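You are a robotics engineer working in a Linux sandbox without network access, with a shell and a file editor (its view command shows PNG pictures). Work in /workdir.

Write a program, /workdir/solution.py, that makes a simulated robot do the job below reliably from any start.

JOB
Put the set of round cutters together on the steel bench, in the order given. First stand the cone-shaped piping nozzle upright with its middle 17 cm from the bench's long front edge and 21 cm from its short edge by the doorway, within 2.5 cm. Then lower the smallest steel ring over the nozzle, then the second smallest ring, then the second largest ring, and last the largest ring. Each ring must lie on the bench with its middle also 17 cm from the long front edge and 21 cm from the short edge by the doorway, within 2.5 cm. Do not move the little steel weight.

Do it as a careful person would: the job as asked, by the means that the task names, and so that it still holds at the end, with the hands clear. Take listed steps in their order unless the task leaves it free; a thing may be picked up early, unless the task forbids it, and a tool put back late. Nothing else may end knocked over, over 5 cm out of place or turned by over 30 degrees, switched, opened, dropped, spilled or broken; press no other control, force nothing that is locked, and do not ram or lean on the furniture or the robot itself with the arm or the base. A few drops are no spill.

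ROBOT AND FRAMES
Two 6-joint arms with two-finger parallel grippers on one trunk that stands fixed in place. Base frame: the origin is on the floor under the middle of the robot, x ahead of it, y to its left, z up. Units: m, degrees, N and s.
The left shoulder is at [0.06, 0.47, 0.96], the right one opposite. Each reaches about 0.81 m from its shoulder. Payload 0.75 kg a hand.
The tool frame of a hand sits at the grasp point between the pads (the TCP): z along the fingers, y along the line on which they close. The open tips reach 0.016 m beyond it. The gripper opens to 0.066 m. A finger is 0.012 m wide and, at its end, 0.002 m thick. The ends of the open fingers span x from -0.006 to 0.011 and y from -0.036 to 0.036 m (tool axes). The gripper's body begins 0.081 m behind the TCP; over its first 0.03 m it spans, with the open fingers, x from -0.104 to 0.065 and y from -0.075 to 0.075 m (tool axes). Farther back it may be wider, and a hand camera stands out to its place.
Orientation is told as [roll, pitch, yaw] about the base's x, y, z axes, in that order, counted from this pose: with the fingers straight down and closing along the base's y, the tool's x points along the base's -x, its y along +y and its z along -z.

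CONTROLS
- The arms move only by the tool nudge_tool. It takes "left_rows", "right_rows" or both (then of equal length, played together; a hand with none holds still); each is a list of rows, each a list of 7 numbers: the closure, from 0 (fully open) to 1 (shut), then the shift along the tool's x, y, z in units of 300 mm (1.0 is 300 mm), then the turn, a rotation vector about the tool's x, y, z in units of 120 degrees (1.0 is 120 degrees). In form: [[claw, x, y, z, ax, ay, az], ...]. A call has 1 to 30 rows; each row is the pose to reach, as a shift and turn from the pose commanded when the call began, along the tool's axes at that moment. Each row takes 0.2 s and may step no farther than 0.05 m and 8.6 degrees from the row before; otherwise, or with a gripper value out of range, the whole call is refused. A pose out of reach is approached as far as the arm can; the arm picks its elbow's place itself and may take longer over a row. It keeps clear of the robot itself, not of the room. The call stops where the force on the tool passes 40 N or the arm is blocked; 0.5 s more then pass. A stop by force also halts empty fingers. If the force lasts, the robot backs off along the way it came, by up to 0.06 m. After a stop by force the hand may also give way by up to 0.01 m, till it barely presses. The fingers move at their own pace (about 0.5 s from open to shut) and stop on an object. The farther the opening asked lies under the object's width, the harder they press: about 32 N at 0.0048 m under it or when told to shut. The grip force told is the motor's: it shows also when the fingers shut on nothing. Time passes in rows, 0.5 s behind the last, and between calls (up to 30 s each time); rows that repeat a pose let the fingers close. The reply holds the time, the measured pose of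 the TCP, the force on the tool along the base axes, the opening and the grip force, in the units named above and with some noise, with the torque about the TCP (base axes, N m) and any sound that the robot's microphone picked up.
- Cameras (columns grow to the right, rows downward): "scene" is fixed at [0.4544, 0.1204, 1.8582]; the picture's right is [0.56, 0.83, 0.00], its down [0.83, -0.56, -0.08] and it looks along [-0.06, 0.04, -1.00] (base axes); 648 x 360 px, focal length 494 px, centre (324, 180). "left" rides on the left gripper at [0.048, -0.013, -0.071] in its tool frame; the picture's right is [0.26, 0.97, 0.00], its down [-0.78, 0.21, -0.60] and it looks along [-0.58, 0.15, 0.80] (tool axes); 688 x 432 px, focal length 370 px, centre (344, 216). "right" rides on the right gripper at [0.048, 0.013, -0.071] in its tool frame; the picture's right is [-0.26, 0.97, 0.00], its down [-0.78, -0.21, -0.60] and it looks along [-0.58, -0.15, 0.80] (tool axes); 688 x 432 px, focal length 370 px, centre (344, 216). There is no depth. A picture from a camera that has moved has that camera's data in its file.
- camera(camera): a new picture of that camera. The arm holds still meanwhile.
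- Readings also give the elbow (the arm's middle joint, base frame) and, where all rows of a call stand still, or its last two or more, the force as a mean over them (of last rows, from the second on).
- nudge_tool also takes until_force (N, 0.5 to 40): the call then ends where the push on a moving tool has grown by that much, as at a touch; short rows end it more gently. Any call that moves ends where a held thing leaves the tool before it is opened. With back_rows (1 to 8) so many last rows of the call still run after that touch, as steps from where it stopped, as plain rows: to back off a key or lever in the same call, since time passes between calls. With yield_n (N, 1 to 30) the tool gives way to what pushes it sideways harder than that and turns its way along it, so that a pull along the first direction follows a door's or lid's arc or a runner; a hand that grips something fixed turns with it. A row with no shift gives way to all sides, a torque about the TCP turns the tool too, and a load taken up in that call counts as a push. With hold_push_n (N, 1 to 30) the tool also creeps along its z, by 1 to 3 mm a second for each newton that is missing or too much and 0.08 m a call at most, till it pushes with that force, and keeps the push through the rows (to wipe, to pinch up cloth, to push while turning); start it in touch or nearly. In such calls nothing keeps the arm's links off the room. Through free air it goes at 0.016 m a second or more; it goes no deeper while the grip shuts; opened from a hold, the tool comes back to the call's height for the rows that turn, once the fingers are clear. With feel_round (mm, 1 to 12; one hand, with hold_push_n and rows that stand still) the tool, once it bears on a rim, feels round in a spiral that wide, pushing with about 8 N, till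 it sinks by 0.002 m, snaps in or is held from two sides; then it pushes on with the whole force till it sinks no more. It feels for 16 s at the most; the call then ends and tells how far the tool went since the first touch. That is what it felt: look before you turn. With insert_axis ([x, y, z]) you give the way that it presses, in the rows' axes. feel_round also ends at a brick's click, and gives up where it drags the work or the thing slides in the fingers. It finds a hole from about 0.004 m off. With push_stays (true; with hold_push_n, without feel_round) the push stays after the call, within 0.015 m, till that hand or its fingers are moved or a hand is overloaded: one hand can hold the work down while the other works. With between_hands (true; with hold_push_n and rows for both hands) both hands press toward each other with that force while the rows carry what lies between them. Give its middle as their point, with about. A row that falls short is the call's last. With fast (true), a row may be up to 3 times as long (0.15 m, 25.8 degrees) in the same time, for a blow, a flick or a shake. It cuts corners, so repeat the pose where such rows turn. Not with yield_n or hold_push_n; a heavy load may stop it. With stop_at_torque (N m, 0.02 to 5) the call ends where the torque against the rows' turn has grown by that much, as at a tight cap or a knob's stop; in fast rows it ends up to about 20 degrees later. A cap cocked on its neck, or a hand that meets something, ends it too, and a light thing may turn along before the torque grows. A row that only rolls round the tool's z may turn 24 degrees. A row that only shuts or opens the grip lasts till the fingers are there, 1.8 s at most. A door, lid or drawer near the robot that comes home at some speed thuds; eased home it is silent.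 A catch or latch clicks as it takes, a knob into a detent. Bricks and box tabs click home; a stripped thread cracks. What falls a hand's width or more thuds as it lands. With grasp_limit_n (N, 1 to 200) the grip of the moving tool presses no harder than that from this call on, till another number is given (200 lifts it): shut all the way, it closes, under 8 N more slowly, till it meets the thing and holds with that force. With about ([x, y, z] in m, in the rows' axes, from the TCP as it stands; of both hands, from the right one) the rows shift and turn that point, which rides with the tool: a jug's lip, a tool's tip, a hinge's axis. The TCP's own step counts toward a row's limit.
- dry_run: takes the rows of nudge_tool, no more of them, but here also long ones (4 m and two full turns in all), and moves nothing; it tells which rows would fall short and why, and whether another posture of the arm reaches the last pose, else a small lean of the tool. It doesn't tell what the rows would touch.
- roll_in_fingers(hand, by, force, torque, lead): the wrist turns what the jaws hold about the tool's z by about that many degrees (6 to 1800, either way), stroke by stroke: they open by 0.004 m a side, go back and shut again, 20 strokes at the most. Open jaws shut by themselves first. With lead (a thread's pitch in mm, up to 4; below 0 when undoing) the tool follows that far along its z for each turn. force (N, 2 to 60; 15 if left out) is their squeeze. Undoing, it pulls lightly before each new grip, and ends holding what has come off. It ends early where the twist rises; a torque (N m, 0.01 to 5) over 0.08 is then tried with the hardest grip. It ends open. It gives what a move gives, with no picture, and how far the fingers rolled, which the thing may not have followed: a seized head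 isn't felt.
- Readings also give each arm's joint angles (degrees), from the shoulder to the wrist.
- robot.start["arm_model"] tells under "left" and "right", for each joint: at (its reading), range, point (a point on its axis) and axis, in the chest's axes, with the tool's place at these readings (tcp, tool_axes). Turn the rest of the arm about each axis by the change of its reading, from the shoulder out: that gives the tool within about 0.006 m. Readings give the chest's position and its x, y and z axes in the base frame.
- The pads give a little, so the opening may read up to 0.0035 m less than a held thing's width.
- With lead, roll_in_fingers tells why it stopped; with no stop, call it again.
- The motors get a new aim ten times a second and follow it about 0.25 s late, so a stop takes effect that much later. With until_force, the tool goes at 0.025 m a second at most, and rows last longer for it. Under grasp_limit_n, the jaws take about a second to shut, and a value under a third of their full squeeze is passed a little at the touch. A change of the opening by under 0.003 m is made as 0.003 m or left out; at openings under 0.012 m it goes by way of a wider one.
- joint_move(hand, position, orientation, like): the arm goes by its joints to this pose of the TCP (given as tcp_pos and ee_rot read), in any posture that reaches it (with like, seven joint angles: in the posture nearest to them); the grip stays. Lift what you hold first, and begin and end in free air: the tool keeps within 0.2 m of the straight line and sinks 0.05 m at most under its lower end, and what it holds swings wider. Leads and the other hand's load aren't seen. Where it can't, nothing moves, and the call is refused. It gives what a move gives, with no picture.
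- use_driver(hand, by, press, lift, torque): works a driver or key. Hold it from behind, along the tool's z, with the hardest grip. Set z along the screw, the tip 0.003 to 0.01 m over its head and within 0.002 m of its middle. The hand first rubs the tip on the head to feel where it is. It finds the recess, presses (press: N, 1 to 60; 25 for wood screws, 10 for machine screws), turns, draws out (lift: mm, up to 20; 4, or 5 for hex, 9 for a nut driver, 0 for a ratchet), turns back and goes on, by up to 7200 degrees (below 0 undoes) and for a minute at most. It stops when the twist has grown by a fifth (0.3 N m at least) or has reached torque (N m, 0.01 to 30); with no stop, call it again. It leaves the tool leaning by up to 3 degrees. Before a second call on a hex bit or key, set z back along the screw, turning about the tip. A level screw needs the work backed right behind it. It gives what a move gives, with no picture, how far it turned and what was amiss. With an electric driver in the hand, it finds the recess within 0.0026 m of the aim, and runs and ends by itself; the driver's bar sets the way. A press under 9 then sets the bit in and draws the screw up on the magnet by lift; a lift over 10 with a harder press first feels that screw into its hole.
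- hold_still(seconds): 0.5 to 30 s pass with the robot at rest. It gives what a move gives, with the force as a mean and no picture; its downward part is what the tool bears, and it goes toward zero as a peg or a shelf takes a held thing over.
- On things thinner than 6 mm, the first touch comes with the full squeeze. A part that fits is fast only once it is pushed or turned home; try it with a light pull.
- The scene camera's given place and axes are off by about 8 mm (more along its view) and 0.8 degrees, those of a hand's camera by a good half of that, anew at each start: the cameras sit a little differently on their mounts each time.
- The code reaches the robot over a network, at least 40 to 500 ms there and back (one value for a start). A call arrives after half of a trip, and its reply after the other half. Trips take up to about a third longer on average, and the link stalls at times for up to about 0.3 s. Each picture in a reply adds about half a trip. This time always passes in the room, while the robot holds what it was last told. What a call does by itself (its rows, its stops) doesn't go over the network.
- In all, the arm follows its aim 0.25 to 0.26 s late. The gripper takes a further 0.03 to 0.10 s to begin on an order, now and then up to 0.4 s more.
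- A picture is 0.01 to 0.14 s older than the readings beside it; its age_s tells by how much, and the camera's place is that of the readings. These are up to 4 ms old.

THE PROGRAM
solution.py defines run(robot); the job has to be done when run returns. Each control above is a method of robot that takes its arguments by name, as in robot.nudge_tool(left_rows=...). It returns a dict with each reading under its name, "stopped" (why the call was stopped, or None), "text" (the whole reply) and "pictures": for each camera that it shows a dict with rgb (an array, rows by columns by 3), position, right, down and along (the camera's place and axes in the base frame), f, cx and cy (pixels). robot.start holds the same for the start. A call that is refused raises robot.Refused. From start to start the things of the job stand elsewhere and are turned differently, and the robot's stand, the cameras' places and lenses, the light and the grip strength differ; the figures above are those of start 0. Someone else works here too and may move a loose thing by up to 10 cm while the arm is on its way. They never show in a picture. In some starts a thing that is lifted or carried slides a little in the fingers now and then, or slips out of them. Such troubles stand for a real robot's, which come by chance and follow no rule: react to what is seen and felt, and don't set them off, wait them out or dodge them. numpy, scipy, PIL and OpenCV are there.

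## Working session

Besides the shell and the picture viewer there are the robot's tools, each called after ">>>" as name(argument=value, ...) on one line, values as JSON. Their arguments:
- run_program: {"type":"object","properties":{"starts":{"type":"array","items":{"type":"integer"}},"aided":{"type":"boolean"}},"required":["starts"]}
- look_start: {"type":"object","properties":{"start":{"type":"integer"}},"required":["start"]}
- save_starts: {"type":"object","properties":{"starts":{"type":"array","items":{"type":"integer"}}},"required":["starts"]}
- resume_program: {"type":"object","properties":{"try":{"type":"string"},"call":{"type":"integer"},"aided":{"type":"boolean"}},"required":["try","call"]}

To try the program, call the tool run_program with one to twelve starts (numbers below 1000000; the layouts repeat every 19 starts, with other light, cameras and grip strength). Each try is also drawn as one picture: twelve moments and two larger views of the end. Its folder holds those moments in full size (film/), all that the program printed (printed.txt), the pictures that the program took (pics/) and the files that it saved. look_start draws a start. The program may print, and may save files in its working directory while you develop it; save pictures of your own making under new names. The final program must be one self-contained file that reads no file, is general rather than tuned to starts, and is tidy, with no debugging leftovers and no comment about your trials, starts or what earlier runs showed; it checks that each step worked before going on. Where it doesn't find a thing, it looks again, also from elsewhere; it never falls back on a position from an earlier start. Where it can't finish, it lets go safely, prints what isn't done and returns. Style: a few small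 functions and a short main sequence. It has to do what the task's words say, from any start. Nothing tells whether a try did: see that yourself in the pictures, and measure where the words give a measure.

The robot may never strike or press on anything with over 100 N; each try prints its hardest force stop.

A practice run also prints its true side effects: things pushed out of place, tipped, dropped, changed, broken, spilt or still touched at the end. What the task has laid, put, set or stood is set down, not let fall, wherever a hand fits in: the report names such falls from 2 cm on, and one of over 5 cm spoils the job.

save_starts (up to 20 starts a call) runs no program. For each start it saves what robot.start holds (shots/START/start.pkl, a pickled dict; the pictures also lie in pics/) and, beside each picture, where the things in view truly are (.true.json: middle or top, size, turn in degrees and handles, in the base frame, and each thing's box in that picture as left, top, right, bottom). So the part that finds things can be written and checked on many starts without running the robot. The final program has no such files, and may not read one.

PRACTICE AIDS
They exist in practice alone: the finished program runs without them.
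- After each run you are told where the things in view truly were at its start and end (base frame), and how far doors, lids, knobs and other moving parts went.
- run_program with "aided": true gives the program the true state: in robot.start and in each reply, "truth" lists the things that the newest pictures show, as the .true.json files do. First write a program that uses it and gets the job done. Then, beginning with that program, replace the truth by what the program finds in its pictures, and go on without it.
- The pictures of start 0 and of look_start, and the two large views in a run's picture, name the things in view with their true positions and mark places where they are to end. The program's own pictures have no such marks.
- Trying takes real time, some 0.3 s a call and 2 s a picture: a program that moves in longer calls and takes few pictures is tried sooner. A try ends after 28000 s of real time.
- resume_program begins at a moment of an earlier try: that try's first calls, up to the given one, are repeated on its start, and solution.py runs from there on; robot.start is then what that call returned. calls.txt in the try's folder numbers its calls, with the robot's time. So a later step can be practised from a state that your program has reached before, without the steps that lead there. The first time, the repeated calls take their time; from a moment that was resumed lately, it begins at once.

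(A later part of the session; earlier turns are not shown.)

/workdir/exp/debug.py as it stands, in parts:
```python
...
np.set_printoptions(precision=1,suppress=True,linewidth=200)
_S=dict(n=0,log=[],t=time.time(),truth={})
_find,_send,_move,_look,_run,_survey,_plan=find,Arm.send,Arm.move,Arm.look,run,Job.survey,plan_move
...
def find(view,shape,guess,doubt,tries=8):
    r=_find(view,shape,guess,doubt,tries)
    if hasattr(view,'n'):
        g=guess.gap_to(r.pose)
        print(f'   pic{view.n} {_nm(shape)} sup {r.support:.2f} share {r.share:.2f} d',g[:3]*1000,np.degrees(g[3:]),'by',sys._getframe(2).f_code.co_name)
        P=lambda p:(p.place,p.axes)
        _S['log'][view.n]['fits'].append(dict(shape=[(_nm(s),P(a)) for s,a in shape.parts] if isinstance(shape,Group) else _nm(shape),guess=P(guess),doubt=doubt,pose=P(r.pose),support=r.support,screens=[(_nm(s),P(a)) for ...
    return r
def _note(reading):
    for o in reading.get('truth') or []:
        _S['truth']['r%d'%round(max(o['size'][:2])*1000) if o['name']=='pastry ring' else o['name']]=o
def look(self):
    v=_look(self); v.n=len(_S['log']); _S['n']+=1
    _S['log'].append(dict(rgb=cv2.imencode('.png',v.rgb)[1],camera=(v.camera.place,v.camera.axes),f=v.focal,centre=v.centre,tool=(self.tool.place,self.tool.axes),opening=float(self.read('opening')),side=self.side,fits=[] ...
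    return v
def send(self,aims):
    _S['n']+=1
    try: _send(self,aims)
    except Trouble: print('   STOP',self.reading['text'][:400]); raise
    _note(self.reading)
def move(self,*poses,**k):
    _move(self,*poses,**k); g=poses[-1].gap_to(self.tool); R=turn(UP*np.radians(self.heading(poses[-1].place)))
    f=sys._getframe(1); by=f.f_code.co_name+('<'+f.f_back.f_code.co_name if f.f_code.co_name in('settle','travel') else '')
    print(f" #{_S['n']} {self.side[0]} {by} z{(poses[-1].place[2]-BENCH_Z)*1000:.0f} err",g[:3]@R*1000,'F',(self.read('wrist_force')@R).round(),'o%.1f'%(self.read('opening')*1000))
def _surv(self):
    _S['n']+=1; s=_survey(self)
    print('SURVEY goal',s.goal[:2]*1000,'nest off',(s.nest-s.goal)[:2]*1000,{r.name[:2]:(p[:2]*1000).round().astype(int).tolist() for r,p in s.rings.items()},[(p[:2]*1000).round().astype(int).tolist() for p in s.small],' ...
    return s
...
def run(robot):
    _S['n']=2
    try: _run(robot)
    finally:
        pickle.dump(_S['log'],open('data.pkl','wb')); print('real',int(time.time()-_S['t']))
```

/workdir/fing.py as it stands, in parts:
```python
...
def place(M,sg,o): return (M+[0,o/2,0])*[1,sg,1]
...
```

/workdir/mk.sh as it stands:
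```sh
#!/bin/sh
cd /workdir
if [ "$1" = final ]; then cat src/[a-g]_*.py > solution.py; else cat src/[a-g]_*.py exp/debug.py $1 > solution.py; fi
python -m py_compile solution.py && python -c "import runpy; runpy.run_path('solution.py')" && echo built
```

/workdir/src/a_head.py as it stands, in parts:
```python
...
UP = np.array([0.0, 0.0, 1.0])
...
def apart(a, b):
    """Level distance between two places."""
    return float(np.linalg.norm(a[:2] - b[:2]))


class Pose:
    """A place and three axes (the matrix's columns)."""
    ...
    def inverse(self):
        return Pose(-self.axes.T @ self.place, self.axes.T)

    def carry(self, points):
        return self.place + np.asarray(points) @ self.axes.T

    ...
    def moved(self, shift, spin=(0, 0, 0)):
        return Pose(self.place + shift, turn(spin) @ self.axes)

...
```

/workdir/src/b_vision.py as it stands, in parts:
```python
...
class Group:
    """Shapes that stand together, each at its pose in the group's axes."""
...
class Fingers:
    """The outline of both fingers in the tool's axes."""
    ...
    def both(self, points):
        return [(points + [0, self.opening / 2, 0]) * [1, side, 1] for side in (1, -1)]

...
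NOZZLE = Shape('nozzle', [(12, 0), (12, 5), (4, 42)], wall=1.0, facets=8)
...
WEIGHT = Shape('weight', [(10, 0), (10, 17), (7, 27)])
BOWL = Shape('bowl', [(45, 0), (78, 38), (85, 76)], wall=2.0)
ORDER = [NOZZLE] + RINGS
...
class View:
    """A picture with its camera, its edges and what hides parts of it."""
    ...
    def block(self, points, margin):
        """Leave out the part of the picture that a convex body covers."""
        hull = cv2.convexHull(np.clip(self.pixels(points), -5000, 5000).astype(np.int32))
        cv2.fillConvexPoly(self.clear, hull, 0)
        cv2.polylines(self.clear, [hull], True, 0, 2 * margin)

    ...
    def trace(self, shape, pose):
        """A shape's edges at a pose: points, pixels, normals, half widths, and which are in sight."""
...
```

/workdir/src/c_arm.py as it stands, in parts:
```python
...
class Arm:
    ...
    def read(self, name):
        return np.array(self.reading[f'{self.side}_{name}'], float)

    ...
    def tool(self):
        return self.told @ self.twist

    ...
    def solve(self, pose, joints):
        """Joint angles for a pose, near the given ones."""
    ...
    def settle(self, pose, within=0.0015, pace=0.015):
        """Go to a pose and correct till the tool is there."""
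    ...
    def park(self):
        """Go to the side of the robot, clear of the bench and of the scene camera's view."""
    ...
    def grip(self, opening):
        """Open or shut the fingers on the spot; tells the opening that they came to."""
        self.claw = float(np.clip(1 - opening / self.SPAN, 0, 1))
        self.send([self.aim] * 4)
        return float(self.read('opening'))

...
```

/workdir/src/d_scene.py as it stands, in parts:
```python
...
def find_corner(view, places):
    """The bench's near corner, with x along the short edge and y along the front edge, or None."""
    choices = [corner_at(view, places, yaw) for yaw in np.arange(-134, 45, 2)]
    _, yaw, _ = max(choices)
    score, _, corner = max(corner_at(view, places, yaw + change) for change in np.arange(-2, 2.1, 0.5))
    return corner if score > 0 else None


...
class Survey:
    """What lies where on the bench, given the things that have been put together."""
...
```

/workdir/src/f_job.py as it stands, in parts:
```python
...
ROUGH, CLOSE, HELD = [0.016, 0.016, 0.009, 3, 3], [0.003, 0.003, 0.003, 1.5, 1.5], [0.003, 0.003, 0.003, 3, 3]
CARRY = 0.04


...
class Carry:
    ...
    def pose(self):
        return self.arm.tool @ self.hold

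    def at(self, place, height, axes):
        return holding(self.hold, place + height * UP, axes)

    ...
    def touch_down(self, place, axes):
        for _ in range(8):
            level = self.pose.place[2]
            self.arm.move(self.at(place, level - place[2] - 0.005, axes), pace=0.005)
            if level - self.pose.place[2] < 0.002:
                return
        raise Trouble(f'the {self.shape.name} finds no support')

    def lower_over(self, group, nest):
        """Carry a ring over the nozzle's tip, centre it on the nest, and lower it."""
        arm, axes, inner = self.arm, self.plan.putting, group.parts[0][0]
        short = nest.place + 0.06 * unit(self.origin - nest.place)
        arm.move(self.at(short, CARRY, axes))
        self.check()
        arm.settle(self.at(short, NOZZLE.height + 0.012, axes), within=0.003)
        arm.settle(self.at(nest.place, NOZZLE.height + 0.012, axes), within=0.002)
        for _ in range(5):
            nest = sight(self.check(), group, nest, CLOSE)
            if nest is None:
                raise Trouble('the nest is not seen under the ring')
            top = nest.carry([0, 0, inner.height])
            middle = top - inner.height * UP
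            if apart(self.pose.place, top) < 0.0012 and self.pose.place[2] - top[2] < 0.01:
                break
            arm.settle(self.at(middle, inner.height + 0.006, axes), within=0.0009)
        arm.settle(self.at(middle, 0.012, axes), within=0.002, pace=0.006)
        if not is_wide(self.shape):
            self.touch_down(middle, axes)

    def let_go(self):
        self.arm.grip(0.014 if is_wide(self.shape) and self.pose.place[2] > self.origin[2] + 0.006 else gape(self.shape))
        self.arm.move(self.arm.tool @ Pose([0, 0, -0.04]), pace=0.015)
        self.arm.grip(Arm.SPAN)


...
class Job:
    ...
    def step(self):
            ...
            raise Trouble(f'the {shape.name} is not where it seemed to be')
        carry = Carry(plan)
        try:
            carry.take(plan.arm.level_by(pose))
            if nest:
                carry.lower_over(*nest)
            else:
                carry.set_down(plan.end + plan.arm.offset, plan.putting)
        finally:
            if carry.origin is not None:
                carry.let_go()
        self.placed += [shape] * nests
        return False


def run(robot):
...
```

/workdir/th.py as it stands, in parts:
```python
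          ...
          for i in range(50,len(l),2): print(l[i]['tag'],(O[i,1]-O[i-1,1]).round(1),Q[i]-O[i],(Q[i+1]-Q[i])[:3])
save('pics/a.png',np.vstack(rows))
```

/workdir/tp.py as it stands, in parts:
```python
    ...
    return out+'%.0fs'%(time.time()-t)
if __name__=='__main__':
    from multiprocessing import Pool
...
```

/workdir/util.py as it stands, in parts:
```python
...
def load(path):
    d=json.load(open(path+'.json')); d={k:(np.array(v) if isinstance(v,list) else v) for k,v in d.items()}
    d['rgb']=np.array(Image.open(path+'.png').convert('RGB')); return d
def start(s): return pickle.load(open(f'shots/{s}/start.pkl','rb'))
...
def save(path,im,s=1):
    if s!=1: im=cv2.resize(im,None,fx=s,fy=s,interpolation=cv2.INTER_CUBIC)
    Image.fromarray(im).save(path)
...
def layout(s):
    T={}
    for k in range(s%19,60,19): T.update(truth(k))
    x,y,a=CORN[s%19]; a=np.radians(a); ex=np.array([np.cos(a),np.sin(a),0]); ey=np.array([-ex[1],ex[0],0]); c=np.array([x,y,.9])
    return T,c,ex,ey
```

```bash
cd /workdir; cat > vw.py <<'EOF'
import sys,glob,pickle
from util import *
exec(''.join(open(f).read() for f in sorted(glob.glob('src/[a-f]_*.py'))))
SH={s.name:s for s in ORDER+[WEIGHT,BOWL]}
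def shp(x): return SH[x] if isinstance(x,str) else Group([(SH[n],Pose(*p)) for n,p in x])
def view_of(d):
    pl,ax=d['camera']; v=View(dict(position=pl,right=ax[:,0],down=ax[:,1],along=ax[:,2],f=d['f'],cx=d['centre'][0]+.5,cy=d['centre'][1]+.5,rgb=cv2.imdecode(d['rgb'],1)))
    for f in Fingers(d['opening']).both(Fingers.SOLID): v.block(Pose(*d['tool']).carry(f),4)
    return v
def overlay(d,v=None,fits=None):
    v=v or view_of(d); im=v.rgb.copy()
    for k,f in enumerate(fits or d['fits']):
        v.screens=[(SH[n],Pose(*p)) for n,p in f['screens']]
        pts,px,n,w,vis=v.trace(shp(f['shape']),Pose(*f['pose']))
        for p,q in zip(px,vis): cv2.circle(im,tuple(int(x) for x in p+.5),1,[(0,255,0),(0,255,255),(255,255,0),(255,0,255),(255,255,255)][k%5] if q else (255,0,0),-1)
    return im
def log(run): return pickle.load(open(glob.glob(f'runs/*{run}/data.pkl')[-1],'rb'))
if __name__=='__main__':
    L=log(sys.argv[1]); ims=[]
    for a in sys.argv[2:]:
        d=L[int(a.rstrip('r'))]; im=view_of(d).rgb.copy() if a.endswith('r') else overlay(d); cv2.putText(im,a,(5,20),0,.7,(255,255,0),2); ims.append(im)
    while len(ims)%2: ims.append(ims[0]*0)
    save('pics/a.png',np.vstack([np.hstack(ims[i:i+2]) for i in range(0,len(ims),2)]))
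EOF
head -122 runs/014_start0/printed.txt | cut -c1-150; python vw.py 014_start0 29r 29 24r 24
```

```text
SURVEY goal [484.4 166.6] nest off [0. 0.] {'44': [652, 234], '54': [432, 104], '74': [400, 32], '64': [496, 52]} [[544, 294], [670, 324]] t 26
PLAN nozzle left tilt 10 strain 0.1 [544. 294.] [484.4 166.6] offset [0. 0. 0.] twist [0. 0. 0.]
 #4 l travel<inspect z107 err [-0.6  0.1 -0.9] F [3. 1. 7.] o66.0
   pic0 nozzle sup 0.60 share 1.00 d [-0.6 -4.4  4.5] [-2.8 -0.7  9.5] by inspect
   pic0 nozzle sup 0.60 share 1.00 d [-0.1 -0.1  0.1] [-0.2  0.  -0.4] by is_weight
   pic0 weight sup 0.37 share 1.00 d [-0.5 -0.9 -1. ] [-1.8  0.4 -1.4] by is_weight
 #7 l settle<take z66 err [ 0.3  1.3 -0.4] F [ 4. -1.  7.] o42.1
   pic1 nozzle sup 0.51 share 1.00 d [0.9 0.9 2.8] [0.2 0.2 0.8] by take
 #9 l settle<take z39 err [-0.7  0.9 -0.6] F [ 5. -0.  6.] o42.1
 #11 l take z78 err [-1.1 -0.2 -2. ] F [-0.  2. -9.] o13.6
   pic2 nozzle sup 0.48 share 0.73 d [-0.7  0.7 -0.2] [-0.2 -3.1  8.8] by check
 #13 l set_down z78 err [-3.5  1.2 -1.1] F [-23.  -0.  -7.] o13.6
   pic3 nozzle sup 0.49 share 0.72 d [-0.2 -0.1  0.5] [ 0.2 -0.2 -0.1] by check
 #15 l settle<set_down z48 err [-0.2 -1.1 -4.9] F [ 3. -0.  7.] o13.6
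 #16 l settle<set_down z48 err [-0.2 -1.  -4.4] F [  0.  -0. -10.] o13.6
 #17 l settle<set_down z48 err [-1.4 -0.1  0.9] F [-1. -1. -9.] o13.6
 #18 l touch_down z44 err [0.3 1.  0.1] F [-1.  0.  5.] o13.6
 #19 l touch_down z39 err [1.2 0.3 0.6] F [4. 1. 9.] o13.6
 #20 l touch_down z34 err [1.3 0.3 4.5] F [14.  2. 18.] o13.6
 #22 l let_go z73 err [-2.  -0.5 -2.7] F [ -1.  -0. -10.] o41.6
 #25 l travel<park z190 err [-0.5 -2.  -0.4] F [10. -1.  6.] o65.5
SURVEY goal [484.4 166.6] nest off [ 5.6 -0.6] {'44': [652, 234], '54': [432, 104], '74': [400, 32], '64': [496, 52]} [[670, 324]] t 139
PLAN 44 mm ring left tilt 35 strain 1.7 [652. 234.] [490. 166.] offset [-1.1  1.1  6.3] twist [-2.1  1.5  0.4]
 #26 l travel<inspect z93 err [-0.2  2.1 -5.1] F [2. 1. 7.] o65.5
   pic4 nozzle sup 0.54 share 1.00 d [9.4 4.  3.2] [-0.5 -3.7 -3.2] by inspect
   pic4 nozzle sup 0.54 share 1.00 d [-0.1  0.2  0.2] [-0.1 -0.2 -0. ] by is_weight
   pic4 weight sup 0.31 share 1.00 d [-1.2  0.1 -0.9] [-1.1  1.2 -2.1] by is_weight
 #28 l travel<inspect z94 err [-2.3  0.8  1.4] F [-18.   1.  -2.] o65.5
   pic5 44 mm ring sup 0.77 share 1.00 d [-6.5 -4.2 -5.6] [-1.6  2.6  0. ] by inspect
 #31 l settle<take z60 err [ 0.2 -0.  -2.4] F [-22.  -1.  -3.] o61.6
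   pic6 44 mm ring sup 0.17 share 1.00 d [ 5.2 -3.2 13.7] [ 1.5 -1.8  0. ] by take
Trouble: the 44 mm ring is no longer where it was.
 #34 l travel<park z190 err [-1.3 -1.2  4.6] F [10. -1.  6.] o61.6
SURVEY goal [484.4 166.6] nest off [ 5.6 -0.6] {'44': [742, 230], '54': [432, 104], '74': [400, 32], '64': [496, 52]} [[670, 324]] t 201
PLAN 44 mm ring left tilt 55 strain 8.9 [742. 230.] [490. 166.] offset [3.2 6.  7. ] twist [-1.6  1.7 -0. ]
 #35 l travel<inspect z69 err [-3.5 -0.3 -1.7] F [-14.  -3.   1.] o61.6
   pic7 nozzle sup 0.62 share 1.00 d [10.3  9.4  0.9] [ 1.  -2.3 -1.4] by inspect
   pic7 nozzle sup 0.62 share 1.00 d [-0.   0.1  0. ] [ 0. -0. -0.] by is_weight
   pic7 weight sup 0.34 share 1.00 d [ 2.9 -3.8 -2.6] [-0.2  0.2  0.2] by is_weight
 #37 l travel<inspect z69 err [-2.2  0.4 -1.4] F [-20.   1.   1.] o61.6
   pic8 44 mm ring sup 0.79 share 1.00 d [-14.5 -10.8  -9.1] [-2.8  2.   0. ] by inspect
 #40 l settle<take z47 err [ 0.5  0.6 -2.6] F [-25.   2.  -0.] o61.6
   pic9 44 mm ring sup 0.72 share 1.00 d [ 0.5 -1.2  1.3] [ 0.4 -0.3  0. ] by take
 #42 l settle<take z31 err [ 0.1  1.6 -1.7] F [-25.   1.   1.] o61.6
 #43 l settle<take z31 err [ 0.6  2.4 -0.2] F [17. -3. -6.] o61.6
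 #44 l settle<take z31 err [0.3 1.1 2.4] F [31. -3. -4.] o61.6
 #45 l settle<take z31 err [ 0.  -2.8 -3.6] F [-22.   4.   1.] o61.6
Trouble: something is in the way of the left hand.
 #47 l travel<park z190 err [-0.2 -0.8  1.8] F [10. -1.  6.] o61.6
SURVEY goal [484.4 166.6] nest off [ 5.6 -0.6] {'54': [432, 104], '44': [742, 230], '74': [400, 32], '64': [496, 52]} [[670, 324]] t 306
PLAN 44 mm ring left tilt 55 strain 8.3 [742. 230.] [490. 166.] offset [-0.8  5.4  1. ] twist [-1.6  0.2  0. ]
 #48 l travel<inspect z63 err [ 2.3 -0.3 -6.4] F [-12.  -1.   2.] o61.6
   pic10 nozzle sup 0.55 share 1.00 d [13.   9.   8.7] [ 0.7 -1.4 -1.6] by inspect
   pic10 nozzle sup 0.55 share 1.00 d [ 0.  0. -0.] [-0.  -0.1  0.3] by is_weight
   pic10 weight sup 0.26 share 1.00 d [ 0.2 -0.7 -0.9] [-0.   0.6  0.6] by is_weight
 #50 l travel<inspect z71 err [-2.8  0.4 -2.6] F [-20.   1.   1.] o61.6
   pic11 44 mm ring sup 0.78 share 1.00 d [-11.9  -9.6  -9.4] [-1.9  0.2  0. ] by inspect
 #53 l settle<take z47 err [-0.6  0.3 -4.6] F [-20.   1.   2.] o61.6
   pic12 44 mm ring sup 0.71 share 1.00 d [ 0.4 -1.   1. ] [-0.3 -0.3  0. ] by take
 #55 l settle<take z30 err [-0.3 -1.2 -1.8] F [-28.   4.   1.] o61.6
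 #56 l settle<take z30 err [0.5 0.2 0.3] F [30. -5. -4.] o61.6
 #58 l take z71 err [-0.9 -0.2 -2.3] F [ 5. -1. -9.] o42.3
   pic13 44 mm ring sup 0.75 share 0.87 d [0.4 0.8 2.2] [ 0.7 -0.7 -0. ] by check
 #60 l lower_over z76 err [-1.1 -1.6  5.6] F [21.  4. -4.] o42.3
   pic14 44 mm ring sup 0.74 share 0.88 d [ 0.  -0.5  0. ] [-0.1 -0.  -0. ] by check
 #62 l settle<lower_over z90 err [-4.1  1.1 -5.5] F [-0. -2. -9.] o42.3
 #63 l settle<lower_over z90 err [2.  1.5 2.8] F [-3. -0. -8.] o42.3
 #64 l settle<lower_over z92 err [ 1.3 -0.1  1.1] F [17.  6. -2.] o42.3
   pic15 44 mm ring sup 0.71 share 0.88 d [ 0.7 -0.5 -0.1] [-0.5 -0.4  0. ] by check
   pic15 Group sup 0.61 share 0.26 d [-3.2 -1.8  0.2] [ 0.8 -1.   0. ] by lower_over
 #66 l settle<lower_over z86 err [-0.4  0.3  0.9] F [18.  6. -3.] o42.3
   pic16 44 mm ring sup 0.67 share 0.87 d [-0.5  0.1  0.1] [ 0.1 -0.   0. ] by check
   pic16 Group sup 0.58 share 0.23 d [0.3 0.  0.7] [ 0.5 -0.5  0. ] by lower_over
 #68 l settle<lower_over z51 err [0.3 0.6 1.8] F [2. 1. 6.] o42.3
 #69 l touch_down z47 err [-0.7  0.8 -1.2] F [-1. -1.  5.] o42.3
 #70 l touch_down z41 err [0.1 0.4 0.7] F [3. 3. 6.] o42.3
 #71 l touch_down z37 err [-0.5 -0.   0.1] F [-12.  -4.   3.] o42.3
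 #72 l touch_down z32 err [ 1.  -0.5  4.6] F [-7. -0.  9.] o42.3
 #74 l let_go z54 err [0.6 1.3 2.1] F [17.  3. -6.] o61.4
 #77 l travel<park z190 err [-3.4 -0.8  0.4] F [ 2.  2. -8.] o66.0
SURVEY goal [484.4 166.6] nest off [5.6 1.4] {'54': [432, 104], '74': [400, 32], '64': [496, 52]} [[670, 324]] t 483
PLAN 54 mm ring left tilt 15 strain 0.6 [432. 104.] [490. 168.] offset [-0.4  5.7  0.5] twist [-2.   0.5  0.6]
 #78 l travel<inspect z104 err [ 0.6  0.  -4. ] F [2. 0. 7.] o66.0
   pic17 44 mm ring sup 0.70 share 1.00 d [-2.8 -8.7  3.8] [-0.5 -0.5  0. ] by inspect
   pic17 nozzle sup 0.58 share 0.68 d [0.1 0.2 0. ] [-0.  0.  1.] by read_nest
 #80 l travel<inspect z108 err [ 1.2 -0.7  0.1] F [2. 0. 7.] o66.0
   pic18 54 mm ring sup 0.66 share 1.00 d [4.  0.5 1.9] [-1.1 -2.5 -0. ] by inspect
 #83 l settle<take z67 err [0.2 0.1 2. ] F [3. 1. 6.] o66.0
   pic19 54 mm ring sup 0.65 share 0.97 d [1.1 0.3 0. ] [-0.4  0.2 -0. ] by take
 #85 l settle<take z38 err [-0.5  0.3 -0.6] F [3. 1. 7.] o66.0
 #87 l take z76 err [ 1.1  0.1 -4.6] F [-0. -1. -9.] o50.8
   pic20 54 mm ring sup 0.64 share 0.82 d [-1.2 -0.8 -0. ] [ 0.1  0.2 -0. ] by check
 #89 l lower_over z76 err [-0.1  2.   4.9] F [ 8.  1. -7.] o50.8
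   pic21 54 mm ring sup 0.65 share 0.82 d [-0.2  0.2 -1.3] [0.3 0.3 0. ] by check
 #91 l settle<lower_over z91 err [-1.1 -0.3 -1. ] F [ -1.   0. -10.] o50.8
 #92 l settle<lower_over z90 err [-0.4 -0.6  1.4] F [-19.  -0.  -6.] o50.8
   pic22 54 mm ring sup 0.71 share 0.82 d [-0.  -0.2  0.2] [-0.1  0.  -0. ] by check
   pic22 Group sup 0.68 share 0.29 d [-0.2  0.3 -3.1] [ 0.2 -1.1  0. ] by lower_over
 #94 l settle<lower_over z69 err [0.6 0.4 0.1] F [ 3. -1.  6.] o50.8
   pic23 54 mm ring sup 0.62 share 0.82 d [ 0.2 -0.  -0.2] [ 0.2 -0.1  0. ] by check
   pic23 Group sup 0.66 share 0.31 d [-0.7 -0.1  1.2] [-0.8  3.4  0. ] by lower_over
 #96 l settle<lower_over z46 err [0.8 0.7 0.8] F [3. 0. 7.] o50.4
 #97 l touch_down z42 err [0.1 0.7 1. ] F [ 2. -1.  7.] o50.4
 #98 l touch_down z38 err [-0.1  0.4  1. ] F [-3.  1.  8.] o50.4
 #99 l touch_down z34 err [2.1 0.3 4. ] F [ 7.  2. 13.] o50.4
 #101 l let_go z70 err [-0.5 -1.3 -0.7] F [  1.   0. -11.] o66.0
 #104 l travel<park z190 err [-0.6 -0.4  2.5] F [10. -2.  6.] o66.0
SURVEY goal [484.4 166.6] nest off [5.6 1.4] {'74': [400, 32], '64': [496, 52]} [[670, 324]] t 615
PLAN 64 mm ring left tilt 25 strain 0.9 [496.  52.] [490. 168.] offset [-3.1  1.2  4.8] twist [-0.4  3.2  0.1]
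 #105 l travel<inspect z101 err [1.2 1.1 1. ] F [2. 0. 8.] o66.0
   pic24 54 mm ring sup 0.65 share 1.00 d [-3.2 -2.1 -2.1] [ 1.4  3.7 -0. ] by inspect
   pic24 44 mm ring sup 0.70 share 0.61 d [-2.7  1.7  0.4] [-0. -0.  0.] by read_nest
   pic24 nozzle sup 0.50 share 0.55 d [0.7 1.1 0. ] [-0.   0.  -4.6] by read_nest
 #107 l travel<inspect z102 err [-1.   2.   4.2] F [ 3. -2.  6.] o66.0
   pic25 64 mm ring sup 0.66 share 0.93 d [-5.2  0.7 -2.8] [-0.9 -0.7  0. ] by inspect
 #110 l settle<take z67 err [-1.  -0.4 -4.2] F [-22.  -0.  -2.] o28.1
   pic26 64 mm ring sup 0.71 share 0.71 d [ 1.6  0.8 -0.7] [0.  0.5 0. ] by take
 #112 l settle<take z39 err [-0.6 -1.5  1.2] F [-21.   0.  -1.] o28.1
 #113 l settle<take z39 err [-1.5  0.7 -0.7] F [-23.   1.  -3.] o28.1
 #114 l settle<take z39 err [2.6 0.3 0.5] F [-3. -0.  4.] o28.1
 #115 l settle<take z39 err [-1.4  0.4 -1.4] F [25. -1. -0.] o28.1
 #117 l take z78 err [-3.1 -0.1 -4.8] F [ -0.  -1. -10.] o3.7
```

View /workdir/pics/a.png

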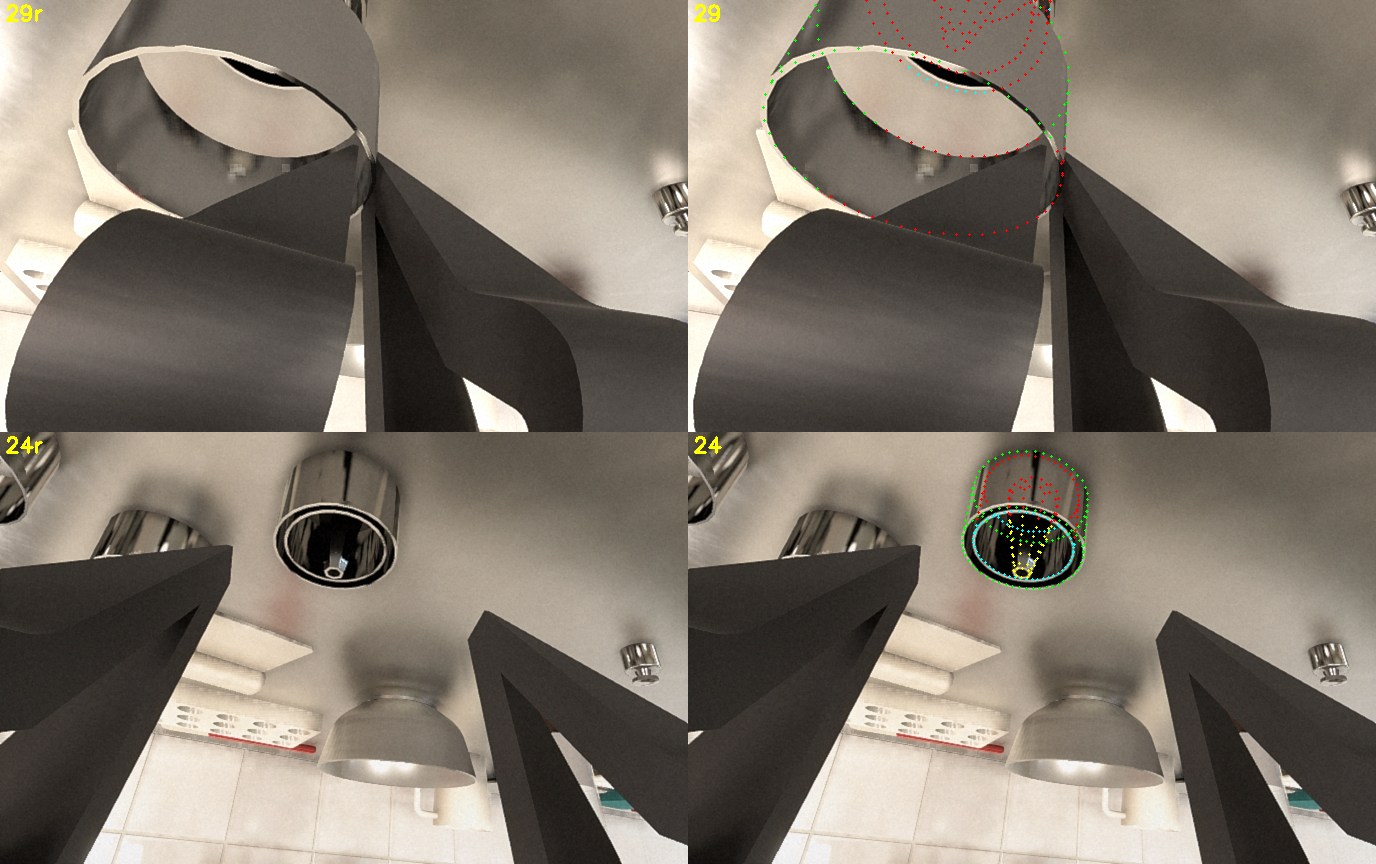

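```bash
cd /workdir; export OMP_NUM_THREADS=1 OPENBLAS_NUM_THREADS=1; cat > tprof.py <<'EOF'
from vw import *
import cProfile,pstats,time
L=log('014_start0')
def go():
    for i in (17,18,19,20,22):
        t=time.time(); v=view_of(L[i]); t1=time.time()-t
        for f in L[i]['fits']:
            t=time.time(); v.screens=[(SH[n],Pose(*p)) for n,p in f['screens']]; find(v,shp(f['shape']),Pose(*f['guess']),f['doubt']); print(i,f['by'],round(t1,2),round(time.time()-t,2))
    d=start(0); v=View(d['pictures']['scene']); T,c,ex,ey=layout(0); C=Pose(c,np.c_[ex,ey,UP])
    t=time.time(); Survey(v,C,[]); print('survey',time.time()-t)
    t=time.time(); find_corner(v,np.array([c+.2*ex+.1*ey])); print('corner',time.time()-t)
cProfile.run('go()','/tmp/p'); pstats.Stats('/tmp/p').sort_stats('cumtime').print_stats(22)
EOF
python tprof.py | cut -c1-130 | grep -v '^$'; tail -3 runs/014_start0/calls.txt; sed -n '1,30p' runs/014_start0/calls.txt | tr '\n' ';'; ls runs/014_start0/pics | head -5
```

```text
17 inspect 0.04 0.43
17 read_nest 0.04 0.09
18 inspect 0.04 0.36
19 take 0.04 0.29
20 check 0.03 0.26
22 check 0.03 0.25
22 lower_over 0.03 0.19
survey 3.749177932739258
corner 3.956432580947876
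Tue Dec 29 10:14:06 2026    /tmp/p
         431842 function calls (431119 primitive calls) in 9.800 seconds
   Ordered by: cumulative time
   List reduced from 341 to 22 due to restriction <22>
   ncalls  tottime  percall  cumtime  percall filename:lineno(function)
        1    0.000    0.000    9.800    9.800 {built-in method builtins.exec}
        1    0.002    0.002    9.800    9.800 <string>:1(<module>)
        1    0.006    0.006    9.798    9.798 /workdir/tprof.py:4(go)
        1    0.001    0.001    3.956    3.956 <string>:636(find_corner)
       99    0.230    0.002    3.955    0.040 <string>:623(corner_at)
        1    0.004    0.004    3.749    3.749 <string>:655(__init__)
       11    0.027    0.002    2.760    0.251 <string>:298(find)
        6    0.094    0.016    2.436    0.406 <string>:544(likeness)
       33    0.350    0.011    1.891    0.057 <string>:281(rough_scores)
       99    0.576    0.006    1.835    0.019 <string>:598(level_slopes)
     1722    1.739    0.001    1.739    0.001 {matchTemplate}
        1    0.003    0.003    1.615    1.615 <string>:571(rings)
    11143    1.592    0.000    1.592    0.000 {method 'reduce' of 'numpy.ufunc' objects}
      198    0.139    0.001    1.548    0.008 <string>:611(first_lines)
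      345    0.026    0.000    1.307    0.004 {built-in method builtins.sum}
  953/589    0.001    0.000    1.303    0.002 {built-in method builtins.max}
     1476    0.007    0.000    1.272    0.001 <string>:551(<genexpr>)
       33    0.414    0.013    0.993    0.030 <string>:210(edges_near)
      592    0.003    0.000    0.915    0.002 {method 'max' of 'numpy.ndarray' objects}
        1    0.000    0.000    0.883    0.883 <string>:644(find_bowl)
        5    0.000    0.000    0.882    0.176 <string>:647(<genexpr>)
129 267.7 s camera
130 271.2 s camera
131 274.9 s camera
1 2.2 s joint_move;2 4.6 s joint_move;3 4.7 s camera;4 21.7 s nudge_tool;5 21.8 s camera;6 24.1 s nudge_tool;7 25.9 s nudge_tool;8 26.0 s camera;9 27.8 s nudge_tool;10 29.4 s nudge_tool;11 31.0 s nudge_tool;12 31.1 s camera;13 33.7 s nudge_tool;14 33.8 s camera;15 35.6 s nudge_tool;16 36.8 s nudge_tool;17 38.0 s nudge_tool;18 39.5 s nudge_tool;19 40.9 s nudge_tool;20 42.3 s nudge_tool;21 43.9 s nudge_tool;22 45.5 s nudge_tool;23 47.1 s nudge_tool;24 51.5 s nudge_tool;25 51.6 s camera;26 60.8 s nudge_tool;27 60.9 s camera;28 65.5 s nudge_tool;29 65.6 s camera;30 67.6 s nudge_tool;000_left.json
000_left.png
000_right.json
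000_right.png
000_scene.json
```

```bash
cd /workdir; python - <<'EOF'
p='src/f_job.py'; s=open(p).read()
s=s.replace('''        arm.settle(self.at(short, NOZZLE.height + 0.012, axes), within=0.003)
        arm.settle(self.at(nest.place, NOZZLE.height + 0.012, axes), within=0.002)
        for _ in range(5):
''','''        arm.settle(self.at(short, OVER_TIP, axes), within=0.003)
        arm.move(self.at(nest.place, OVER_TIP, axes), self.at(nest.place, 0.038, axes), pace=0.015)
        for _ in range(5):
''')
s=s.replace("CARRY = 0.04\n","CARRY, OVER_TIP = 0.04, NOZZLE.height + 0.012\n")
s=s.replace("arm.settle(self.at(middle, inner.height + 0.006, axes), within=0.0009)","arm.settle(self.at(middle, 0.036, axes), within=0.001)")
s=s.replace("self.pose.place[2] - top[2] < 0.01:","self.pose.place[2] - middle[2] < 0.04:")
s=s.replace('''    def let_go(self):''','''    def put_back(self):
        """Stand the thing where it came from, if the fingers still have it."""
        if self.arm.read('opening') > 0.0008:
            height = OVER_TIP + self.origin[2] - self.pose.place[2]
            self.arm.move(self.arm.tool.moved(height * UP), self.at(self.origin, OVER_TIP, self.plan.taking),
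                          self.at(self.origin, 0.02, self.plan.taking), pace=0.015)
            self.touch_down(self.origin, self.plan.taking)

    def let_go(self):''')
s=s.replace('''        finally:
            if carry.origin''','''        except Trouble:
            if carry.origin is not None:
                carry.put_back()
            raise
        finally:
            if carry.origin''')
open(p,'w').write(s)
p='exp/debug.py'; s=open(p).read()
s=s.replace("_S=dict(n=0,","_S=dict(joints=[],n=0,")
s=s.replace("    _move(self,*poses,**k); g=","""    q0=self.joints; o0=self.solve(self.aim,q0)
    _move(self,*poses,**k); q=self.joints
    _S['joints'].append(dict(side=self.side,q0=q0,o0=o0,q=q,o=self.solve(self.aim,q),w=self.solve(poses[-1]@self.twist.inverse(),q),n=len(poses),by=sys._getframe(1).f_code.co_name,reach=apart(poses[-1].place,self.shoulder),claw=self.claw,F=self.read('wrist_force')))
    g=""")
s=s.replace("truth=self.reading.get('truth'),call","truth=_S.get('last'),call")
s=s.replace("    _S['n']=2\n","""    _S['n']=2
    cam=robot.camera
    class R:
        def __getattr__(self,k): return getattr(robot0,k)
        def camera(self,**k):
            r=cam(**k); _S['last']=r.get('truth'); _note(r); return r
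    robot0,robot=robot,R()
""")
s=s.replace("pickle.dump(_S['log'],open('data.pkl','wb'));","pickle.dump(_S['log'],open('data.pkl','wb')); pickle.dump(_S['joints'],open('joints.pkl','wb')); print('\\n'*3+'.'*1500);")
s=s.replace("    _S['n']+=1; s=_survey(self)\n","""    if _S['n']==2 and 0:
        for a in self.arms: a.park(); print('empty',a.grip(0),a.grip(0),a.grip(1))
    _S['n']+=1; s=_survey(self)
""").replace(" and 0:",":")
s=s.replace("print('\\n'*3+'.'*1500);","")
open(p,'w').write(s)
EOF
./mk.sh
```

```text
built
```

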